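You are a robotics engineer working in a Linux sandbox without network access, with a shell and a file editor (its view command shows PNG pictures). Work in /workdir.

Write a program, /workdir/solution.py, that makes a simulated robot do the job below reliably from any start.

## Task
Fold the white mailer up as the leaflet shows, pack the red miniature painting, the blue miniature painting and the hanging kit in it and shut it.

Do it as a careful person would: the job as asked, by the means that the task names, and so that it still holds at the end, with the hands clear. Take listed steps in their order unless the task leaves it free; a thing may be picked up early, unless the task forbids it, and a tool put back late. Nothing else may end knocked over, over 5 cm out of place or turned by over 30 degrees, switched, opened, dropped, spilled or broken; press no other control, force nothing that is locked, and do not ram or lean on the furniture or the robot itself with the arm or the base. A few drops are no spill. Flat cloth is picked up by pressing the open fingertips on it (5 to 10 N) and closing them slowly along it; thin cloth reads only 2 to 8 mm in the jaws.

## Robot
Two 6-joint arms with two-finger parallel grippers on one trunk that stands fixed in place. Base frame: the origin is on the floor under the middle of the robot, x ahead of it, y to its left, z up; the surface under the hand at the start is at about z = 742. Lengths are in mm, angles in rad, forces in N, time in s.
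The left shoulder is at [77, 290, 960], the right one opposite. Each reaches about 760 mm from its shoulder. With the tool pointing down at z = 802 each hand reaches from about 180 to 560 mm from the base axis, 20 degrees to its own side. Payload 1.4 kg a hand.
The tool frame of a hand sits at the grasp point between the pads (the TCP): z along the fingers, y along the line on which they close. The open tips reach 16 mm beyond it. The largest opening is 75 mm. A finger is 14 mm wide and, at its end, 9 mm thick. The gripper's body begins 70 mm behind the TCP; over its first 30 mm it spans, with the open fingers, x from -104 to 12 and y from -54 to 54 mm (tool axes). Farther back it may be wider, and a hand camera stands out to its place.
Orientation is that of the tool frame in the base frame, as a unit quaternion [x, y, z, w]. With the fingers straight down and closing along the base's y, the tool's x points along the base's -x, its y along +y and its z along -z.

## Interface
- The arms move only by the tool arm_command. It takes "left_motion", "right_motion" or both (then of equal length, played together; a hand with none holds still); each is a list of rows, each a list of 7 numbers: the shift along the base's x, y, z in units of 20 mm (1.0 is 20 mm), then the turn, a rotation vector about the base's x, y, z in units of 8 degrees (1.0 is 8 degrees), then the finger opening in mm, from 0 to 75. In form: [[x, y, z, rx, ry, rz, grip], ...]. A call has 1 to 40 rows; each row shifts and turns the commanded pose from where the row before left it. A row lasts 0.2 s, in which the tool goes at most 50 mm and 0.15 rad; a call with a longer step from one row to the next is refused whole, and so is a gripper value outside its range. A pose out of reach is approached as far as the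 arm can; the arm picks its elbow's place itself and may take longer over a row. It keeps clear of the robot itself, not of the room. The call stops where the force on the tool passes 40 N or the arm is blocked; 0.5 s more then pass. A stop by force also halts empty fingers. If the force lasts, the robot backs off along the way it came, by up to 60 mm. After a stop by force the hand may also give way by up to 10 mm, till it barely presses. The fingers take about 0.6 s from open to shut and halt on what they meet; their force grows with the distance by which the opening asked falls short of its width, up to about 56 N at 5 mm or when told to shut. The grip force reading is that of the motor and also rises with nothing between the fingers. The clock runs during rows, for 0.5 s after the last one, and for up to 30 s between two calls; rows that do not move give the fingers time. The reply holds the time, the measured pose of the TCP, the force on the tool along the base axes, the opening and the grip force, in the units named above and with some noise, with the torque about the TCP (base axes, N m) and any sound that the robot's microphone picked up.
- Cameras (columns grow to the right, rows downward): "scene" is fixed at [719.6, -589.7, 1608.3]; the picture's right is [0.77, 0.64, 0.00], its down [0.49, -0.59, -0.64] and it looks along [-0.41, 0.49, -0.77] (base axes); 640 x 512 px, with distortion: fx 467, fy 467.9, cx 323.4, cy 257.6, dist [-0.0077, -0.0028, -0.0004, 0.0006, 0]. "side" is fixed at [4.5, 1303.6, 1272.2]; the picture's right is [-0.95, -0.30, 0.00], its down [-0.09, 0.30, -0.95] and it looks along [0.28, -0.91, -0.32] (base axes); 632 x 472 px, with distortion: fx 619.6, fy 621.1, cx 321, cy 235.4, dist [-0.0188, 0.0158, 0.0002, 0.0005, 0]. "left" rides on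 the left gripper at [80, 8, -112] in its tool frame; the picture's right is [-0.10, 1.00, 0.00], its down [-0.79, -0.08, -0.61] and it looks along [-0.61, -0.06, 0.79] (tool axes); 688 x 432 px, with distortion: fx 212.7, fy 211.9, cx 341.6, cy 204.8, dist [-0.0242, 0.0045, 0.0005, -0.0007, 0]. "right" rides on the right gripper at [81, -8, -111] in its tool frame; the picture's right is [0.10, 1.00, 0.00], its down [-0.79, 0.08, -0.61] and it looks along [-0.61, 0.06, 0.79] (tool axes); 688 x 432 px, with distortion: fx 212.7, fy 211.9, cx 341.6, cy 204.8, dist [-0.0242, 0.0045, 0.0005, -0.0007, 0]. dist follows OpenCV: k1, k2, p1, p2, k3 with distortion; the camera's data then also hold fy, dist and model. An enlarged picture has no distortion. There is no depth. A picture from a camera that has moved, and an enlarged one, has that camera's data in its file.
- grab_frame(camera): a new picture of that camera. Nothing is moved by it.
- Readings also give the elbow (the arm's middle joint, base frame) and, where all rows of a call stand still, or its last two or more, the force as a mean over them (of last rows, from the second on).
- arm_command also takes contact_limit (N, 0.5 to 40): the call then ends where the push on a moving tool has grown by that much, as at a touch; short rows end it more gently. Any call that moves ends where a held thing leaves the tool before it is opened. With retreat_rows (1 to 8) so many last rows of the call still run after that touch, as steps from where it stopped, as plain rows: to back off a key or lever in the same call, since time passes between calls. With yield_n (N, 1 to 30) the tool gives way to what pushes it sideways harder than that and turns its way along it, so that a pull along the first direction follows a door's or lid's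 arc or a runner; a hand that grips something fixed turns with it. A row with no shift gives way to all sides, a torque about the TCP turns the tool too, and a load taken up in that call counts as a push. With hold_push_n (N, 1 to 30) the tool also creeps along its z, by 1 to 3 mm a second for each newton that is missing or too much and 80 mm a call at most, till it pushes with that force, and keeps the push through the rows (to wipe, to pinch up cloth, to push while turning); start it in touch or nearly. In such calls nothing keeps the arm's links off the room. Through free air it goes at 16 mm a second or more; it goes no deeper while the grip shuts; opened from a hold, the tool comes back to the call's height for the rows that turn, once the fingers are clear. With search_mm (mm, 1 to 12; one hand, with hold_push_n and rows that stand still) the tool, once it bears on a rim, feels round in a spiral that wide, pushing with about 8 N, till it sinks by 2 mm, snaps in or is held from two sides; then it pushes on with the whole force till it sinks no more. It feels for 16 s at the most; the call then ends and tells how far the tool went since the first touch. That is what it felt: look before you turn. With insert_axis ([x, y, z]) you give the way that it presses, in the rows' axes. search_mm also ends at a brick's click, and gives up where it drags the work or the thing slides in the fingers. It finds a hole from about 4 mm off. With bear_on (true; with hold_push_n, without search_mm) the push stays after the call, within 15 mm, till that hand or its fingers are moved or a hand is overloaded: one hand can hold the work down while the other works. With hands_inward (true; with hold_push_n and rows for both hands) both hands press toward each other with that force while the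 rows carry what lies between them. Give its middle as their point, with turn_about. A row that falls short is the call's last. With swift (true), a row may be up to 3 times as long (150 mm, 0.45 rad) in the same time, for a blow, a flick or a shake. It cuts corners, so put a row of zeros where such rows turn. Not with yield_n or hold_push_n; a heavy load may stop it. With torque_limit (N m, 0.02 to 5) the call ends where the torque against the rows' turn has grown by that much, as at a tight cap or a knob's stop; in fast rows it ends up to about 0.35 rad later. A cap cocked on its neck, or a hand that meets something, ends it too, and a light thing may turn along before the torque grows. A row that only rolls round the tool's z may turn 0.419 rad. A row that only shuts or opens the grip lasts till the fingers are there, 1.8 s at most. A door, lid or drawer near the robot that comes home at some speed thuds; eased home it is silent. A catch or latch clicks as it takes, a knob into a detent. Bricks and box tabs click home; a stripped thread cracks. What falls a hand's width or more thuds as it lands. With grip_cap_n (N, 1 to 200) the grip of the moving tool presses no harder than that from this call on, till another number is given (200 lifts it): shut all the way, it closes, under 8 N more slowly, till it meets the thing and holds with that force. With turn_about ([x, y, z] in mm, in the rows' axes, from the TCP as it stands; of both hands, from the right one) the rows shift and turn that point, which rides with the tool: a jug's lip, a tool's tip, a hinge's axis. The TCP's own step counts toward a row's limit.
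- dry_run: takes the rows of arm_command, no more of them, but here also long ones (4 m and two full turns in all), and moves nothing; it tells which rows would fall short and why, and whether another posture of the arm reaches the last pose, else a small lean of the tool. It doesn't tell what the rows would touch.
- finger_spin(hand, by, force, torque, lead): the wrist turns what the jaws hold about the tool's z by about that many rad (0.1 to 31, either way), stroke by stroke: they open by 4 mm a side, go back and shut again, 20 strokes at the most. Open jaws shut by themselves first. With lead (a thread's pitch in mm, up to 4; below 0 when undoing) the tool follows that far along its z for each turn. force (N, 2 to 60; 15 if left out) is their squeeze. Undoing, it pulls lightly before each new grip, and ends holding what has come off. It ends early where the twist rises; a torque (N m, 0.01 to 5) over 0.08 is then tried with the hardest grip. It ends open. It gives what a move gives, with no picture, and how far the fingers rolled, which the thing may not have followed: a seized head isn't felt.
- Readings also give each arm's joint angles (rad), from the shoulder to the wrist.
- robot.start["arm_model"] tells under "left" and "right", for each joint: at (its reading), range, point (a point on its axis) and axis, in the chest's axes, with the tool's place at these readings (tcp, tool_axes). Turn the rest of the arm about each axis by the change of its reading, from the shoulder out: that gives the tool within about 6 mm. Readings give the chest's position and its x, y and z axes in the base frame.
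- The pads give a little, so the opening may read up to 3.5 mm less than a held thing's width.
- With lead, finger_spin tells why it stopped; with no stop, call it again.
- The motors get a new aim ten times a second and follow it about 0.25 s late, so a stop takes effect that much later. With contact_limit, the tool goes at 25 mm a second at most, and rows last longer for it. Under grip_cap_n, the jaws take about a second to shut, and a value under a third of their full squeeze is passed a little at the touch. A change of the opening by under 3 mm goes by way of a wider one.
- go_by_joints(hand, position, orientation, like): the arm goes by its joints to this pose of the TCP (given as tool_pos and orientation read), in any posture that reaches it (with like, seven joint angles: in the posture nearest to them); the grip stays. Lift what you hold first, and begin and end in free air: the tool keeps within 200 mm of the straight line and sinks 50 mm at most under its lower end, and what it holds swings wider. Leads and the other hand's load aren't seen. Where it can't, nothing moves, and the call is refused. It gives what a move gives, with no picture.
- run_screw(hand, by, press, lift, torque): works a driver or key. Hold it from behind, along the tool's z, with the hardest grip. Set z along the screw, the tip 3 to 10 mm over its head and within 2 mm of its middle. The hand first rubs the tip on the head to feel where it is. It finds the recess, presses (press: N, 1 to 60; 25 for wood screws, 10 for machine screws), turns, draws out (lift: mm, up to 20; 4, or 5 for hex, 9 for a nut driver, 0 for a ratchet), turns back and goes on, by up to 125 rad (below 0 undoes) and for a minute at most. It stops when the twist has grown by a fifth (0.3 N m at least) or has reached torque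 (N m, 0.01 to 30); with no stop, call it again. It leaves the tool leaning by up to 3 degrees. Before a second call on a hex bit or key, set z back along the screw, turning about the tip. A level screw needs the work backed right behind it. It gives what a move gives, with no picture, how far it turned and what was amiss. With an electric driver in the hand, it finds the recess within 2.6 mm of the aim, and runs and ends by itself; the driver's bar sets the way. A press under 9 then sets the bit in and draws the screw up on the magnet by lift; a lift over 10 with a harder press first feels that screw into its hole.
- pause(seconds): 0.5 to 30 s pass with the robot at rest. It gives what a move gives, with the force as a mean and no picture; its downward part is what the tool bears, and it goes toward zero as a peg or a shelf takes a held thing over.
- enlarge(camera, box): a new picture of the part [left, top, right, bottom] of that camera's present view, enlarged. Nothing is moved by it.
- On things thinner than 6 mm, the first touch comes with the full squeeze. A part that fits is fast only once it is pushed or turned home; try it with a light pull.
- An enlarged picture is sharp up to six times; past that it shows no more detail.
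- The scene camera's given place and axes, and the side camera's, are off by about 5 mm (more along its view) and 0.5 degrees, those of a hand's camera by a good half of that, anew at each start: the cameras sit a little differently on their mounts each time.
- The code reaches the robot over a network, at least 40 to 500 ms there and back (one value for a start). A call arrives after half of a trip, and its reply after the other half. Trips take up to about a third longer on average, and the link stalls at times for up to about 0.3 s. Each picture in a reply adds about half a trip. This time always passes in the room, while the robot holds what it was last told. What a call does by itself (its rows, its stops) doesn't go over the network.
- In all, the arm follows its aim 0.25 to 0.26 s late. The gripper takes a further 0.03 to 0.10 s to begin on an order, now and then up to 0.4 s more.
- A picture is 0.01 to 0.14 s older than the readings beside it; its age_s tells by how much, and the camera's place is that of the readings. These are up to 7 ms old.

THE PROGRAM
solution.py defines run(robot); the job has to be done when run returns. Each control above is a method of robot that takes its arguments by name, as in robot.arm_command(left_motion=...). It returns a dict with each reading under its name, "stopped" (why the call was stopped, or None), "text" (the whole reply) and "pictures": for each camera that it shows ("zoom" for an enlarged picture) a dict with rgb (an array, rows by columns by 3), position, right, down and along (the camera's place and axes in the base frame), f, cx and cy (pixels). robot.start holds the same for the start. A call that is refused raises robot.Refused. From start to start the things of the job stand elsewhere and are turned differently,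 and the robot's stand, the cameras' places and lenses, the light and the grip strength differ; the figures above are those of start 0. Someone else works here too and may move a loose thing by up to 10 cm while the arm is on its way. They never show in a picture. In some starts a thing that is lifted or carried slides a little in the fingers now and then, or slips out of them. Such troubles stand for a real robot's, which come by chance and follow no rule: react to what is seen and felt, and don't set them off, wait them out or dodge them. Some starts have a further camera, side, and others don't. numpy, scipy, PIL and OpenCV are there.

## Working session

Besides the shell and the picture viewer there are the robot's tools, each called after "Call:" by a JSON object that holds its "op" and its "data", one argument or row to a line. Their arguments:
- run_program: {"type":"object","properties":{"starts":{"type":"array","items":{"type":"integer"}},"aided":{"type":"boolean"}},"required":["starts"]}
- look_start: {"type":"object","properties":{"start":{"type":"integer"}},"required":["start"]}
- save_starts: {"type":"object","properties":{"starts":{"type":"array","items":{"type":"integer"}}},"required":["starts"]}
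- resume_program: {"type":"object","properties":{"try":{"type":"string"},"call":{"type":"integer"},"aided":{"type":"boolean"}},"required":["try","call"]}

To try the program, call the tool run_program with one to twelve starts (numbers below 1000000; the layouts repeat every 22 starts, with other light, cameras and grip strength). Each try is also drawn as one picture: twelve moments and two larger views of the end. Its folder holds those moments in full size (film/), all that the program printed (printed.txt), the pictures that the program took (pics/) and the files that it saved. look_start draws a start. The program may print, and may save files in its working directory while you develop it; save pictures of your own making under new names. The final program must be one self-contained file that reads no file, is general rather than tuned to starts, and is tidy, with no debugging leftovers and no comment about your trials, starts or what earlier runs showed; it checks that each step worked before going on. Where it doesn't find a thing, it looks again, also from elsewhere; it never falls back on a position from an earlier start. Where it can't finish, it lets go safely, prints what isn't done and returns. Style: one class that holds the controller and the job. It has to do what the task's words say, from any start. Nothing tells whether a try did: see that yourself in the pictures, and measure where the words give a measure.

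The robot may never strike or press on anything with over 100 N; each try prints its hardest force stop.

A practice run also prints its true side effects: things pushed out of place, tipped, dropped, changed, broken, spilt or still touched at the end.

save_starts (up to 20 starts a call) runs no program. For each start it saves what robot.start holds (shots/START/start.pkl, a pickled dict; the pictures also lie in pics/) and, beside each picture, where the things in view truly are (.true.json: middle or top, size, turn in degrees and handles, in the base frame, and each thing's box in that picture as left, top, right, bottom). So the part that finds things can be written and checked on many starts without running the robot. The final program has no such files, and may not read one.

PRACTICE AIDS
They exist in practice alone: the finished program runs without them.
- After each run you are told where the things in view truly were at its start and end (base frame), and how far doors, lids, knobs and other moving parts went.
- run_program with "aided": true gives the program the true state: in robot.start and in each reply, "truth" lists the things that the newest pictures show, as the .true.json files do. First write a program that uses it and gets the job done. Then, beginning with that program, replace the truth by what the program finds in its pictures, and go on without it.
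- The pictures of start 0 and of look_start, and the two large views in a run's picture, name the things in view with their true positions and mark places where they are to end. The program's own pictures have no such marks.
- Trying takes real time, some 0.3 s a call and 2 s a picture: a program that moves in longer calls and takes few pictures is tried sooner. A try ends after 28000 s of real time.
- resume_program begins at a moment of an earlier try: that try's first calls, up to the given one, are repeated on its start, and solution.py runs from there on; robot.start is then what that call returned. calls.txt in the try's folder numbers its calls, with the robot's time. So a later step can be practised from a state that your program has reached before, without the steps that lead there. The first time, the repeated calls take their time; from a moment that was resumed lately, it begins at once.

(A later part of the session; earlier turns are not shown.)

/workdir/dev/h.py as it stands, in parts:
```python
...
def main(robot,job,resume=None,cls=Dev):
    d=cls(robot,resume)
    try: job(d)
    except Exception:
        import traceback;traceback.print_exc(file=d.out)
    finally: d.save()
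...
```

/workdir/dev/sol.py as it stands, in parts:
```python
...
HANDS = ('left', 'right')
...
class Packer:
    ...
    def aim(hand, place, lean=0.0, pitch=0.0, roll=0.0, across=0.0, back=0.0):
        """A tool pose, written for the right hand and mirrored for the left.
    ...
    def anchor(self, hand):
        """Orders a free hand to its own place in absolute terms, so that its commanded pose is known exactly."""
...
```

```bash
cd /workdir; cat src/e_goods.py src/f_lid.py src/g_job.py; cat dev/h.py dev/mk.py dev/dry.py dev/lg.py dev/view.py
```

```text
    # ------------------------------------------------------------ handling the goods

    def grasp(self, hand, turn, lean):
        """The tool's pose in the frame of one of the goods, with the jaws across its short side."""
        return flat(0, 0, turn) @ self.aim(hand, (0, 0, 3 + lean / 12), lean, 0, 90)

    def best_grasp(self, hand, places, leans):
        """The grasp that leaves the arm most room at these places; of equal ones, that with the first lean."""
        grasps = [self.grasp(hand, turn, lean) for lean in leans for turn in (0, 180)]
        return max(grasps, key=lambda grasp: min(15, *(self.margin(hand, up(height) @ place @ grasp, 75)
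                                                       for place in places for height in (0, 90))))

    def seek(self, names):
        """Finds goods on the table, from more and more viewpoints."""
        missing = list(names)
        for stand in (None, ((400, 380, 230), -10, 0, 0), ((200, 380, 230), 10, 15, 45), ((420, 330, 200), 0, -15, 90)):
            if stand:
                self.travel({hand: (self.aim(hand, *stand), 75) for hand in HANDS})
            views = [self.picture(camera) for camera in (*HANDS, 'scene')]
            for name in missing[:]:
                fits = [fit for fit in (self.spot(view, name) for view in views) if fit and fit[1] < 6]
                if fits:
                    self.goods[name] = min(fits, key=lambda fit: fit[1])[0]
                    missing.remove(name)
            if not missing:
                return
        raise RuntimeError(f'the {missing[0]} is not to be seen')

    def pick(self, name, leans):
        """Picks up one of the goods; tells which hand has it, and the tool's pose in its frame."""
        for _ in range(6):
            place = self.goods[name]
            hand = 'left' if place[0, 3] < self.box[0, 3] else 'right'
            self.travel({hand: (up(90) @ place @ self.best_grasp(hand, [place], leans), 75)})
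            fit = self.spot(self.picture(hand), name)
            if not fit or fit[1] > 4:
                self.travel({hand: self.rest_pose(hand)})
                self.seek([name])
                continue
            self.goods[name] = fit[0]
            self.note('spotted', name, unflat(fit[0]), fit[1])
            grasp = self.best_grasp(hand, [fit[0]], leans)
            goal = fit[0] @ grasp
            if norm((fit[0] - place)[:3, 3]) > 25 or norm(unrot(inv(goal) @ self.where(hand))) > 0.6:
                continue
            self.move({hand: up(30) @ goal}, settle=1)
            self.move({hand: goal}, step=12)
            self.jaws(hand, 0, 25)
            self.move({hand: up(20) @ goal}, step=12)
            if self.holds(hand, name):
                return hand, grasp
            self.move({hand: [goal, (goal, 75), (goal, 75), (goal, 75), up(95) @ goal]}, step=15)
        raise RuntimeError(f'the {name} could not be picked up')

    def holds(self, hand, name):
        return abs(self.reading[f'{hand}_width'] + 1.5 - GOODS[name][0][1]) < 5

    def clear_table(self):
        """Puts aside those goods that lie where the mailer is going to be turned and folded."""
        spots = {'left': [(x, y) for x in (-400, -510) for y in (350, 470)], 'right': [(535, 350), (535, 470)]}
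        for _ in range(7):
            self.seek(GOODS)
            near = [name for name, place in self.goods.items() if -340 < place[0, 3] < 500]
            if not near:
                return
            hand, grasp = self.pick(near[0], (0, 12, -12))
            others = np.array([place[:2, 3] for name, place in self.goods.items() if name != near[0]])
            spot = max(spots[hand], key=lambda spot: min(norm(others - spot, axis=1).min(), 110))
            goal = max((up(1) @ flat(*spot, turn - SIGN[hand] * 70) @ grasp for turn in (0, 180)),
                       key=lambda goal: self.margin(hand, goal, 75))
            self.move({hand: up(30) @ self.where(hand)})
            self.travel({hand: up(50) @ goal})
            self.move({hand: goal}, step=15)
            self.jaws(hand, 75)
            self.move({hand: up(100) @ goal})
            self.travel({hand: self.rest_pose(hand)})
        raise RuntimeError('the table could not be cleared for folding')


    def pack(self, name, layer):
        """Lays one of the goods on the pile in the middle of the mailer."""
        hand, grasp = self.pick(name, (18, 12, 24))
        goal = max((pose(spin('x', 7) @ spin('z', turn), (SIGN[hand] * 4, 11, 3)) @ grasp for turn in (0, 180)),
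                   key=lambda goal: SIGN[hand] * goal[0, 0])
        self.travel({hand: pose(np.eye(3), (SIGN[hand] * 230, -10, 25)) @ goal}, self.box)
        self.move({hand: [pose(np.eye(3), (SIGN[hand] * x, y, 92)) @ goal for x, y in ((180, -10), (0, 0))]}, self.box, settle=1)
        self.note('above')
        goal = up(CARD + 16 * layer) @ goal
        self.move({hand: [up(10) @ goal, up(-2) @ goal]}, self.box, step=12)
        self.note('laid')
        self.jaws(hand, self.reading[f'{hand}_width'] + 9)
        self.move({hand: [up(92 - 16 * layer) @ goal]}, self.box, step=20)
        self.move({hand: [pose(np.eye(3), (SIGN[hand] * 200, -10, 100 - 16 * layer)) @ goal]}, self.box, step=40)
        self.note('packed')


    # ------------------------------------------------------------ shutting

    def astride(self, hand, name, bend, x, y, lean):
        """The pose with an upright panel between the jaws and the fingertips at a point of the flat blank."""
        motion = self.panel_poses({**self.bend, **bend})[name]
        return motion @ pose(spin('x', -90), (0, y, 0)) @ self.aim(hand, (x, 0, 0), lean, 0, 90)

    def fold_wing(self, hand):
        """Swings the wing round with the near finger of the open jaws, then squeezes it against the lid."""
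        def at(angle, force, off=0, x=131):
            return self.on_panel(hand, 'right wing', {'right wing': angle}, x, 186, off, force, 58, 0, 90, 75, -1)

        def around(x, y, opening):
            return flat(0, y) @ self.astride(hand, 'lid', {}, x, 186, 58), opening

        self.travel({hand: at(0, 0, 16, 190)}, self.box)
        self.move({hand: at(0, 0, 16)}, self.box, settle=1)
        self.move({hand: [at(*stop) for stop in ((0, 0), (20, 3), (45, 2.2), (75, 2.7), (105, 3.4), (135, 4))]},
                  self.box, step=12)
        self.note('wing swept')
        self.move({hand: [around(46, 0, opening) for opening in (60, 40, 20)]}, self.box, step=8)
        width = self.jaws(hand, 0, 15)
        self.call('pause', seconds=4)
        self.note('wing over')
        self.move({hand: [around(46, 0, 75)] * 4 + [around(46, -25, 75), around(80, -25, 75), around(170, -25, 75)]},
                  self.box, grip_cap_n=200)
        self.note('wing set')

    def crease_flap(self, hand):
        """Breaks the flap's crease by turning it in the jaws."""
        def at(angle, back=0, lid=0):
            return self.astride(hand, 'flap', {'flap': angle, 'lid': lid}, 48, 268, 42) @ up(-back)

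        self.travel({hand: (at(0, 70), 60)}, self.box)
        self.move({hand: at(0)}, self.box, settle=1)
        self.jaws(hand, 0, 20)
        self.move({hand: [at(angle, 0, lid) for angle, lid in ((20, 0), (40, -3), (65, -6), (91, -10))]}, self.box, turn=.1)
        self.note('flap over')
        self.call('pause', seconds=30)
        self.note('flap over')
        self.move({hand: [at(52), (at(52), 60), at(52), at(52), at(52, 70)]}, self.box, grip_cap_n=200)
        self.note('flap set')

    def corner(self, lid, flap, near, far, gaps=(0, 0), forces=(0, 0), lean=45, x=5):
        """A stop with the left jaws astride the flap's crease: one fingertip on the flap, the other on the lid."""
        poses = self.panel_poses({**self.bend, 'back': 90, 'lid': lid, 'flap': flap})
        first, second = (carry(poses[name], (0, 240.5 + along, -CARD / 2 - gap))
                         for name, along, gap in zip(('flap', 'lid'), (near, -far), gaps))
        chord, push = second - first, forces[0] * poses['flap'][:3, 2] + forces[1] * poses['lid'][:3, 2]
        frame = pose(spin('x', np.degrees(np.arctan2(chord[2], chord[1]))), (first + second) / 2)
        opening = min(75, norm(chord))
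        goal = frame @ self.aim('left', (x, (opening - norm(chord)) / 2, 0), lean, 0, 90, 0, 6)
        return Stop(goal, opening, push, opening / 2 * (forces[1] - forces[0]) / (sum(forces) + 0.01))

    def shut(self):
        """The left jaws take the lid and its flap down by their corner; the right fingers back the mailer."""
        def on_flap(lid, flap, along, force, lean, pitch, opening, off=0, x=5):
            return self.on_panel('left', 'flap', {'back': 90, 'lid': lid, 'flap': flap}, x, 240.5 + along, off, force,
                                 lean, pitch, 90, opening, -1)

        def on_lid(lid, force, pitch, opening, y=200):
            return self.on_panel('left', 'lid', {'back': 90, 'lid': lid}, 5, y, 0, force, 35, pitch, 90, opening, 1)

        def backing(x, off):
            return self.touch('right', np.array([x, 58 + off, 22]), np.array([0, 1, 0]), 0, 58, -10)

        self.travel({'right': backing(130, 20), 'left': on_flap(-6, 50, 46, 0, 48, -3, 75, 20, 110)}, self.box)
        self.move({'right': backing(10, 14), 'left': on_flap(-6, 50, 46, 0, 48, -3, 75, 20)}, self.box)
        self.move({'right': backing(10, 2)}, self.box, step=6, settle=1)
        self.note('backed')
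        for stop in ((-6, 53, 46, 0, 48, -3, 75), (1, 63, 46, 1.4, 48, -3, 75), (6, 76, 46, 2.6, 48, -3, 75),
                     (6, 90, 45, 3.8, 46, -3, 75), (3, 104, 44, 4.6, 45, -3, 75)):
            self.move({'left': on_flap(*stop)}, self.box, step=10, turn=.08)
            self.note(f'lid {stop[0]}')
        for stop in ((5, 120, 50, 32, (0, 5), (5.5, 0)), (22, 128, 49, 38, (0, 0), (6, 4.5)), (38, 128, 47, 43, (0, 0), (6, 4)), (52, 128, 43, 45, (0, 0), (6, 4.5)),
                     (64, 126, 37, 45, (0, 0), (6, 5))):
            self.move({'left': self.corner(*stop)}, self.box, step=10, turn=.08)
            self.note(f'lid {stop[0]}')
        for stop in ((69, 4, 20, 60), (79, 4, 8, 75), (91, 10, 4, 75)):
            self.move({'left': on_lid(*stop)}, self.box, step=10, turn=.08)
            self.note(f'lid {stop[0]}')
        self.call('pause', seconds=5)
        self.move({'right': [backing(10, 15), backing(130, 25)],
                   'left': [on_lid(91, 0, 4, 75), up(60) @ on_lid(91, 0, 4, 75).pose]}, self.box, step=15)
        self.note('shut')

    def slide(self, hand, goal):
        """Takes the mailer, held by its front wall, to another place."""
        self.move({hand: [up(2) @ self.on_wall(hand, 90)]})
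        self.box = goal
        self.move({hand: [up(2) @ self.on_wall(hand, 90)] * 2 + [Stop(self.on_wall(hand, 90), None, (0, 0, -8))]}, step=15)

    # ------------------------------------------------------------ the job

    def steps(self):
        def ready():
            self.calibrate()
            self.sync()
            self.rest()
            self.look()
            self.clear_table()

        def front():
            self.raise_front()
            self.look()

        def station():
            self.drag((150, 400, 90), ('right', 30, 0))

        def walls():
            self.fold_back()
            self.fold_front()
            self.look()

        def standard():
            self.drag((0, 388, 0), ('right', 0, 180), ['right'])
            self.release_front('right', 0, 180, 0)
            self.rest()
            self.look()

        def right_end():
            self.fold_end('right')
            self.look()

        def left_end():
            self.fold_end('left')
            self.look()

        def packed():
            self.seek(GOODS)
            for layer, name in enumerate(GOODS):
                self.pack(name, layer)
                self.rest()
            self.look()

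        def right_wing():
            self.grab_front('left')
            self.slide('left', flat(0, 350))
            self.fold_wing('right')
            self.let_go('left')
            self.rest()
            self.look()

        def creased():
            self.grab_front('right')
            self.fold_wing('left')
            self.crease_flap('left')
            self.let_go('right')
            self.rest()
            self.look()

        def shut():
            self.shut()
            self.rest()
            self.look()

        return [ready, front, station, walls, standard, right_end, left_end, packed, right_wing, creased, shut]
import sys,os,glob,pickle,subprocess
sys.path.insert(0,'/workdir/dev')
from sol import *
np.set_printoptions(precision=1,suppress=True,linewidth=170)
NAMES={'front wall':'front','back wall':'back','lid flap':'flap','tuck flap':'flap','lid':'lid'}
def pname(n):
    n=n.replace('white mailer','').strip()
    return NAMES.get(n,n.replace('outer wall','outer').replace('inner wall','inner').replace('wall top','top').replace('lid wing','wing'))
def sh(n): return {'front':'F','back':'B','lid':'L','flap':'T'}.get(n,''.join(w[0] for w in n.split()))
def room(t): return inv(ROOM)@pose(spin('z',t['yaw']),[*t['centre'][:2],742])
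class Dev(Packer):
    clicks=0
    KEEP=('robot','out','pics','marks')
    def __init__(s,robot,resume=None):
        s.out=open('log.txt','w',buffering=1);sys.stdout=s.out;s.pics=[];s.marks={}
        if resume:
            run,name=resume;f=glob.glob(f'/workdir/runs/{run:03d}_*/marks.pkl' if isinstance(run,int) else f'/workdir/runs/{run}*/marks.pkl')[0]
            s.marks=pickle.load(open(f,'rb'));s.__dict__.update(pickle.loads(s.marks[name]));s.robot=robot
            if not isinstance(s.adrift,set): s.adrift=set(HANDS)
            old=dict(s.reading);s.reading.update({k:v for k,v in robot.start.items() if k!='pictures'})
            print('resumed',name,s.n,[norm(np.subtract(old[h+'_tool_pos'],s.reading[h+'_tool_pos'])).round(1) for h in HANDS])
            s.marks={k:v for k,v in s.marks.items() if pickle.loads(v)['n']<=s.n}
        else:
            super().__init__(robot);s.cams=list(robot.start['pictures']);s.n=0;s.tb=None;s.tang={}
    def rebase(s,n):
        s.n=n;s.adrift=set(HANDS);s.grip={h:75 for h in HANDS};s.command={h:s.read_pose(h) for h in HANDS};s.look()
    def mark(s,name):
        s.marks[name]=pickle.dumps({k:v for k,v in s.__dict__.items() if k not in s.KEEP});print(f'== {name} call {s.n} t={s.reading["time"]}')
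        pickle.dump(s.marks,open('marks.pkl','wb'))
    def call(s,control,**a):
        r=super().call(control,**a);s.n+=1;s.last=r if control!='grab_frame' else None
        extra=[l for l in r.get('text','').split('\n') if any(w in l for w in('sound','short by','hear','click','thud'))]
        if r.get('stopped') or extra: print('   !!',s.n,r.get('stopped'),extra)
        if r.get('truth'):
            t=r['truth'];s.seen={pname(x['name']):x['now'] for x in t if 'now' in x};s.tang.update(s.seen)
            for x in t:
                if x['name']=='white mailer': s.tb=room(x);s.tilt=x['tilt']
            s.things={x['name']:x for x in t}
        return r
    def picture(s,camera,tag=''):
        v=super().picture(camera)
        s.pics.append(dict({k:x for k,x in v.items() if k!='colour'},tag=tag or getattr(s,'tag',''),tb=s.tb,tang=dict(s.tang),seen=getattr(s,'seen',{}),things=getattr(s,'things',{}),box=s.box,bend=dict(s.bend),hands={h:(s.where(h),s.reading[h+'_width']) for h in HANDS}))
        return v
    def note(s,*w):
        if len(w)==1 and isinstance(w[0],str):
            if getattr(s,'REP',1): s.rep(w[0])
            return s.see(w[0],**getattr(s,'K',dict(X=(0,0,60),size=560)))
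        if len(w)==2 and isinstance(w[1],str) and w[1] in HANDS: return s.rep(w[0],[w[1]])
        print('  ',*[round(x,2) if isinstance(x,float) else x for x in w])
    def zoom(s,cam='scene',X=(40,0,50),size=400,tag=''):
        if not hasattr(s,'fixed'): s.fixed={}
        if cam not in s.fixed: s.fixed[cam]={k:x for k,x in Packer.picture(s,cam).items() if k not in('colour',)}
        p=s.fixed[cam];X=carry(s.box,X);u=s.project(p,X);w=size*p['f']/norm(X-p['pose'][:3,3])/2
        H,W=p['rgb'].shape[:2];h=w*H/W;u=np.clip(u,[w,h],[W-w,H-h])
        r=s.call('enlarge',camera=cam,box=[int(b) for b in(u[0]-w,u[1]-h,u[0]+w,u[1]+h)])
        s.pics.append(dict(rgb=list(r['pictures'].values())[0]['rgb'],tag=tag,camera=cam+'z'));s.tr(tag)
    def close_up(s,cam,tag):
        if not hasattr(s,'fixed'): s.fixed={}
        if cam not in s.fixed: s.fixed[cam]={k:x for k,x in Packer.picture(s,cam).items() if k not in('colour',)}
        p=s.fixed[cam];X=carry(s.box,(0,50,40));u=s.project(p,X);w=680*p['f']/norm(X-p['pose'][:3,3])/2
        H,W=p['rgb'].shape[:2];h=w*H/W;u=np.clip(u,[w,h],[W-w,H-h])
        r=s.call('enlarge',camera=cam,box=[int(b) for b in(u[0]-w,u[1]-h,u[0]+w,u[1]+h)])
        v=dict(list(r['pictures'].values())[0],camera=cam)
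        v['pose']=inv(ROOM)@pose(Rotation.from_matrix(np.array([v['right'],v['down'],v['along']]).T).as_matrix(),v['position'])
        s.pics.append(dict(v,tag=tag,tb=s.tb,tang=dict(s.tang),seen=getattr(s,'seen',{}),things=getattr(s,'things',{}),box=s.box,bend=dict(s.bend)))
    def tr(s,tag=''):
        if s.tb is None: return
        print(f'    #{len(s.pics)-1} {tag}',*[f'{sh(k)}={v:.0f}'+('' if k in s.seen else '?') for k,v in s.tang.items() if abs(v)>=1],'| dM',unflat(inv(s.box)@getattr(s,'gauge',np.eye(4))@s.tb),f'tilt{s.tilt}' if s.tilt else '')
    def see(s,tag='',cam='side',**k):
        if cam=='side' and 'side' not in getattr(s,'cams',['side']): cam='scene'
        if cam in('side','scene'): s.zoom(cam,tag=tag,**k)
        else: s.picture(cam,tag);s.tr(tag)
    def rep(s,tag='',hands=HANDS):
        o=[]
        for h in hands:
            P=inv(s.box)@s.where(h);R=(ROOM@s.box)[:3,:3].T
            o.append(f"{h[0]}:{carry(P,(0,0,16))} l{np.degrees(np.arctan2(-SIGN[h]*P[0,2],-P[2,2])):.0f} p{np.degrees(np.arcsin(P[1,2])):.0f} F{R@np.array(s.reading[h+'_ft_force'])} w{s.reading[h+'_width']}")
        print(f"[{s.reading['time']:.0f}] {tag}",*o)
    def sync(s,cam='scene'):
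        if not hasattr(s,'gauge'): s.gauge=s.box@inv(s.tb);return
        s.box=s.gauge@s.tb;s.box=flat(*unflat(s.box))
    def look(s,*a,**k):
        if getattr(s,'DATA',0):
            s.nl=getattr(s,'nl',0)+1
            for c in HANDS: s.picture(c,f'L{s.nl} rest')
            s.travel({h:(s.aim(h,(280,370,200),-12,0,65),75) for h in HANDS})
            for c in HANDS: s.picture(c,f'L{s.nl} look')
            for c in s.cams:
                if c not in HANDS: s.close_up(c,f'L{s.nl} zoom')
            s.rest()
        s.see('look',size=560);s.sync();s.bend.update({k:v for k,v in s.tang.items() if k in s.bend})
    def save(s):
        pickle.dump(dict(pics=s.pics,gauge=getattr(s,'gauge',None),errors=s.errors),open('data.pkl','wb'));s.out.flush()
def main(robot,job,resume=None,cls=Dev):
    d=cls(robot,resume)
    try: job(d)
    except Exception:
        import traceback;traceback.print_exc(file=d.out)
    finally: d.save()
def whole(d,first=None,last=None):
    S=d.steps();N=[f.__name__ for f in S]
    for f in S[N.index(first) if first else 0:N.index(last)+1 if last else None]:
        f();d.mark(f.__name__)
import glob
src=''.join(open(f).read() for f in sorted(glob.glob('/workdir/src/*.py')))
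open('/workdir/dev/sol.py','w').write(src)
"""offline check of solution.py's job"""
import sys; sys.path.insert(0,'/workdir/dev'); sys.path.insert(0,'/workdir')
import h,os
from h import *
from pl import pdist
os.makedirs('/tmp/dry',exist_ok=True);os.chdir('/tmp/dry')
class R:
    start={}
def dry(cls):
  class Dry(cls):
    def __init__(s,robot,resume=None):
        out=sys.stdout;super().__init__(robot,resume);sys.stdout=s.out=out;s.T=0
    def play(s,stops,step=30,turn=.13,**o):
        rows={k:[r for r,_ in s.rows(k,p,step,turn)] for k,p in stops.items()};worst={}
        n=max(map(len,rows.values()));s.T+=n*.2+.9
        for i in range(n):
            for k,p in rows.items():
                if i<len(p):
                    r=p[i];tw,sf=np.radians(r[3:6])*8@ROOM[:3,:3],20*np.array(r[:3])@ROOM[:3,:3]
                    s.command[k]=pose(rot(tw)@s.command[k][:3,:3],s.command[k][:3,3]+sf);s.grip[k]=r[6]
            if i%2 and i<n-1: continue
            H={k:s.hull(k,s.command[k],s.grip[k]) for k in HANDS};c={}
            for k in rows:
                if H[k] is None: c[k+' ik']=-99
                else:
                    c[k+' slab']=s.trunk_gap(H[k])-18
                    c[k+' leaflet']=min((np.hypot(np.maximum(0,p[:,0]+130),np.maximum(0,585+np.maximum(p[:,2],0)*.2-p[:,1]))-r).min() for p,r in H[k].values())-10
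            if all(H.values()): c['arms']=s.gap(*H.values())-45
            for k,v in c.items():
                if v<worst.get(k,(0,))[0]: worst[k]=(round(v),f'{i+1}/{n}')
        if worst:
            import traceback;print('  DRY',[f'{f.name}:{f.lineno}' for f in traceback.extract_stack() if f.name not in('<module>','main','play','move','run')][-3:],worst)
        for k in rows:
            P=ROOM@s.command[k];s.reading[k+'_tool_pos']=P[:3,3];s.reading[k+'_orientation']=Rotation.from_matrix(P[:3,:3]).as_quat()
            q=np.zeros(7);q[JOINTS]=s.inverse(k,s.command[k])[0];s.reading[k+'_joint angles']=q;s.reading[k+'_width']=max(2.6,s.grip[k])
        return True
    def call(s,*a,**k): return {'text':'','stopped':None}
    def see(s,*a,**k): pass
    rep=tr=sync=mark=save=picture=look=note=see
  return Dry
import solution
def main(robot,job,resume=None,cls=Dev):
    d=dry(cls)(robot,resume);d.DRY=True
    job(d);print('dry ok, seconds',round(d.T))
if __name__=='__main__':
    solution.main=main;solution.run(R())
"""lg.py run[_startN] [from-tag] [to-tag] [hand l|r|b|n] [angles,comma]: compact log"""
import sys,re,glob
a=sys.argv[1:]+['']*5
for f in sorted(glob.glob(f'/workdir/runs/{a[0]}{"" if "start" in a[0] else "_*"}/log.txt'),key=lambda f:int(re.search(r'start(\d+)',f)[1])):
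    print('#####',f.split('/')[3]);on=not a[1];prev={};pend='';hand=a[3] or 'n';want=a[4].split(',') if a[4] else None
    for l in open(f):
        l=l.rstrip()
        if l.startswith('=='):
            if on: print(l)
            if a[2] and l.startswith('== '+a[2]+' call'): break
            if a[1] and l.startswith('== '+a[1]+' call'): on=True
            continue
        if l.startswith('['):
            m=re.search(r' l:(.*) r:(.*)',l);pend=''
            if m and hand!='n': pend=re.sub(r'\s+',' ',(' l:'+m[1] if hand in 'lb' else '')+(' r:'+m[2] if hand in 'rb' else '')).replace('[ ','[')
            continue
        m=re.match(r'\s+#(\d+) (.*?) ?((?:[a-zA-Z]+=-?\d+\?? )*)\| dM \[(.*?)\] ?(.*)',l)
        if m:
            now={k:v for k,v in re.findall(r'([a-zA-Z]+)=(-?\d+)',m[3])}
            ch=[f'{k}={now.get(k,0)}' for k in {**prev,**now} if (k in want if want else abs(int(now.get(k,0))-int(prev.get(k,0)))>1)]
            prev={k:(v if abs(int(v)-int(prev.get(k,0)))>1 else prev.get(k,0)) for k,v in now.items()}
            d=[round(float(x)) for x in m[4].split()]
            if on: print(f'#{m[1]} {m[2]}',*ch,*([f'd{d}'.replace(' ','')] if max(map(abs,d))>1 else []),m[5],pend)
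            pend='';continue
        if on and not l.startswith(('  File','    ','Traceback')) or on and '!!' in l: print(re.sub(r'\s+',' ',l)[:170])
import sys; sys.path.insert(0,'/workdir/dev')
from lib import *
def load(run):
    import glob
    return pickle.load(open(glob.glob(f'/workdir/runs/{run}/data.pkl' if '_' in str(run) else f'/workdir/runs/{int(run):03d}_*/data.pkl')[0],'rb'))
def sheet(ims,cols=3,w=None,name='/tmp/v.png',labels=None):
    w=w or min(640,1920//cols);h=int(w*max(i.shape[0]/i.shape[1] for i in ims))
    rows=-(-len(ims)//cols);S=np.zeros((rows*h,cols*w,3),np.uint8)
    for k,im in enumerate(ims):
        im=cv2.resize(np.ascontiguousarray(im),(w,min(h,int(w*im.shape[0]/im.shape[1]))),interpolation=cv2.INTER_AREA)
        cv2.putText(im,str(labels[k] if labels else k),(4,16),0,0.55,(255,255,0),2)
        S[k//cols*h:k//cols*h+im.shape[0],k%cols*w:k%cols*w+w]=im
    cv2.imwrite(name,S[...,::-1])
if __name__=='__main__':
    D=load(sys.argv[1]);P=D['pics']
    idx=list(range(len(P)))
    if len(sys.argv)>2 and sys.argv[2]!='all':
        a=sys.argv[2]
        idx=eval('idx['+a+']') if ':' in a else ([int(x) for x in a.split(',')] if a[0] in '-0123456789' else [i for i in idx if a in P[i]['tag'] or a==P[i].get('cam',P[i].get('camera'))])
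    idx=[i for i in idx if i<len(P)]
    cols=int(sys.argv[3]) if len(sys.argv)>3 else 3
    sheet([P[i]['rgb'] for i in idx],cols,int(sys.argv[4]) if len(sys.argv)>4 else None,labels=[f"{i} {P[i]['tag']}" for i in idx])
```

```bash
cd /workdir; cat > solution.py <<'EOF'
import sys; sys.path.insert(0,'/workdir/dev')
from h import *
def run(robot): main(robot,job)
def job(d):
    for hand in HANDS: d.anchor(hand)
    def dry(goals):
        rows={h:[r for r,_ in d.rows(h,[(g,0) for g in gs],1000,3)] for h,gs in goals.items()}
        try:
            r=d.robot.dry_run(**{f'{h}_motion':x for h,x in rows.items()})
            print({k:v for k,v in r.items() if k!='pictures'})
        except Exception as e: print('EXC',e)
    dry({'right':[d.aim('right',(100,400,50))]})
    dry({'right':[d.aim('right',(100,400,50)),d.aim('right',(100,200,50))]})
    dry({'right':[d.aim('right',(100,400,50)),d.aim('right',(100,900,50))]})
    dry({'right':[d.aim('right',(20,400,50))],'left':[d.aim('left',(20,400,50))]})
    dry({'right':[d.aim('right',(100,400,-100))]})
    dry({'right':[d.aim('right',(100,400,50)),d.aim('right',(100,230,20),0,40),d.aim('right',(100,400,50))]})
EOF
```

```text
(no output)
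```

Call:
{"op": "run_program", "data": {
  "starts": [0],
  "aided": true
}}

```text
start 0: the program ran to its end; ended at 2 s after 8 calls; force stops 0; side effects: none; picture: runs/083_start0/film.png
truly, at the start (base frame, mm): white mailer middle [410.0, -20.0, 743.0], turned -155.0 degrees; red miniature painting middle [297.0, 303.0, 750.0], turned -125.0 degrees; white mailer inside top [412.0, -24.0, 745.0], turned -155.0 degrees; blue miniature painting middle [364.0, 187.0, 750.0], turned -174.0 degrees; hanging kit middle [272.0, -393.0, 750.0], turned -174.0 degrees; white mailer right back ear middle [344.0, -152.0, 743.0], turned to 0.0 degrees (shut 90.0, open 0.0); white mailer right outer wall middle [292.0, -75.0, 743.0], turned to -0.0 degrees (shut 90.0, open 0.0); white mailer right wall top middle [256.0, -91.0, 743.0], turned to 0.0 degrees (shut 90.0, open 0.0); white mailer front wall middle [371.0, 64.0, 743.0], turned to 0.0 degrees (shut 90.0, open 0.0); white mailer right inner wall middle [220.0, -108.0, 743.0], turned to 0.0 degrees (shut 90.0, open 0.0); white mailer right front ear middle [267.0, 15.0, 743.0], turned to -0.0 degrees (shut 90.0, open 0.0); white mailer right lid wing middle [388.0, -233.0, 743.0], turned to 0.0 degrees (shut 90.0, open 0.0); white mailer back wall middle [449.0, -105.0, 743.0], turned to -0.0 degrees (shut 90.0, open 0.0); white mailer left front ear middle [477.0, 111.0, 743.0], turned to -0.0 degrees (shut 90.0, open 0.0); white mailer lid middle [487.0, -188.0, 743.0], turned to -0.0 degrees (shut 90.0, open 0.0); white mailer left outer wall middle [528.0, 34.0, 743.0], turned to -0.0 degrees (shut 90.0, open 0.0)
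truly, at the end (base frame, mm): white mailer middle [410.0, -20.0, 743.0], turned -155.0 degrees; red miniature painting middle [297.0, 303.0, 750.0], turned -125.0 degrees; white mailer inside top [412.0, -24.0, 745.0], turned -155.0 degrees; blue miniature painting middle [364.0, 187.0, 750.0], turned -174.0 degrees; hanging kit middle [272.0, -393.0, 750.0], turned -174.0 degrees; white mailer right back ear middle [344.0, -152.0, 743.0], turned to 0.0 degrees (shut 90.0, open 0.0); white mailer right outer wall middle [292.0, -75.0, 743.0], turned to -0.0 degrees (shut 90.0, open 0.0); white mailer right wall top middle [256.0, -91.0, 743.0], turned to 0.0 degrees (shut 90.0, open 0.0); white mailer front wall middle [371.0, 64.0, 743.0], turned to 0.0 degrees (shut 90.0, open 0.0); white mailer right inner wall middle [220.0, -108.0, 743.0], turned to 0.0 degrees (shut 90.0, open 0.0); white mailer right front ear middle [267.0, 15.0, 743.0], turned to -0.0 degrees (shut 90.0, open 0.0); white mailer right lid wing middle [388.0, -233.0, 743.0], turned to 0.0 degrees (shut 90.0, open 0.0); white mailer back wall middle [449.0, -105.0, 743.0], turned to -0.0 degrees (shut 90.0, open 0.0); white mailer left front ear middle [477.0, 111.0, 743.0], turned to -0.0 degrees (shut 90.0, open 0.0); white mailer lid middle [487.0, -188.0, 743.0], turned to -0.0 degrees (shut 90.0, open 0.0); white mailer left outer wall middle [528.0, 34.0, 743.0], turned to -0.0 degrees (shut 90.0, open 0.0)
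truly, parts that move: white mailer right back ear turns from 90 (shut) to 0 (open) degrees: 0 at the start, 0 to 0 on the way, 0 at the end; white mailer right outer wall turns from 90 (shut) to 0 (open) degrees: -0 at the start, -0 to -0 on the way, -0 at the end; white mailer right wall top turns from 90 (shut) to 0 (open) degrees: 0 at the start, 0 to 0 on the way, 0 at the end; white mailer front wall turns from 90 (shut) to 0 (open) degrees: 0 at the start, 0 to 0 on the way, 0 at the end; white mailer right inner wall turns from 90 (shut) to 0 (open) degrees: 0 at the start, 0 to 0 on the way, 0 at the end; white mailer right front ear turns from 90 (shut) to 0 (open) degrees: -0 at the start, -0 to -0 on the way, -0 at the end; white mailer right lid wing turns from 90 (shut) to 0 (open) degrees: 0 at the start, 0 to 0 on the way, 0 at the end; white mailer back wall turns from 90 (shut) to 0 (open) degrees: -0 at the start, -0 to -0 on the way, -0 at the end
```

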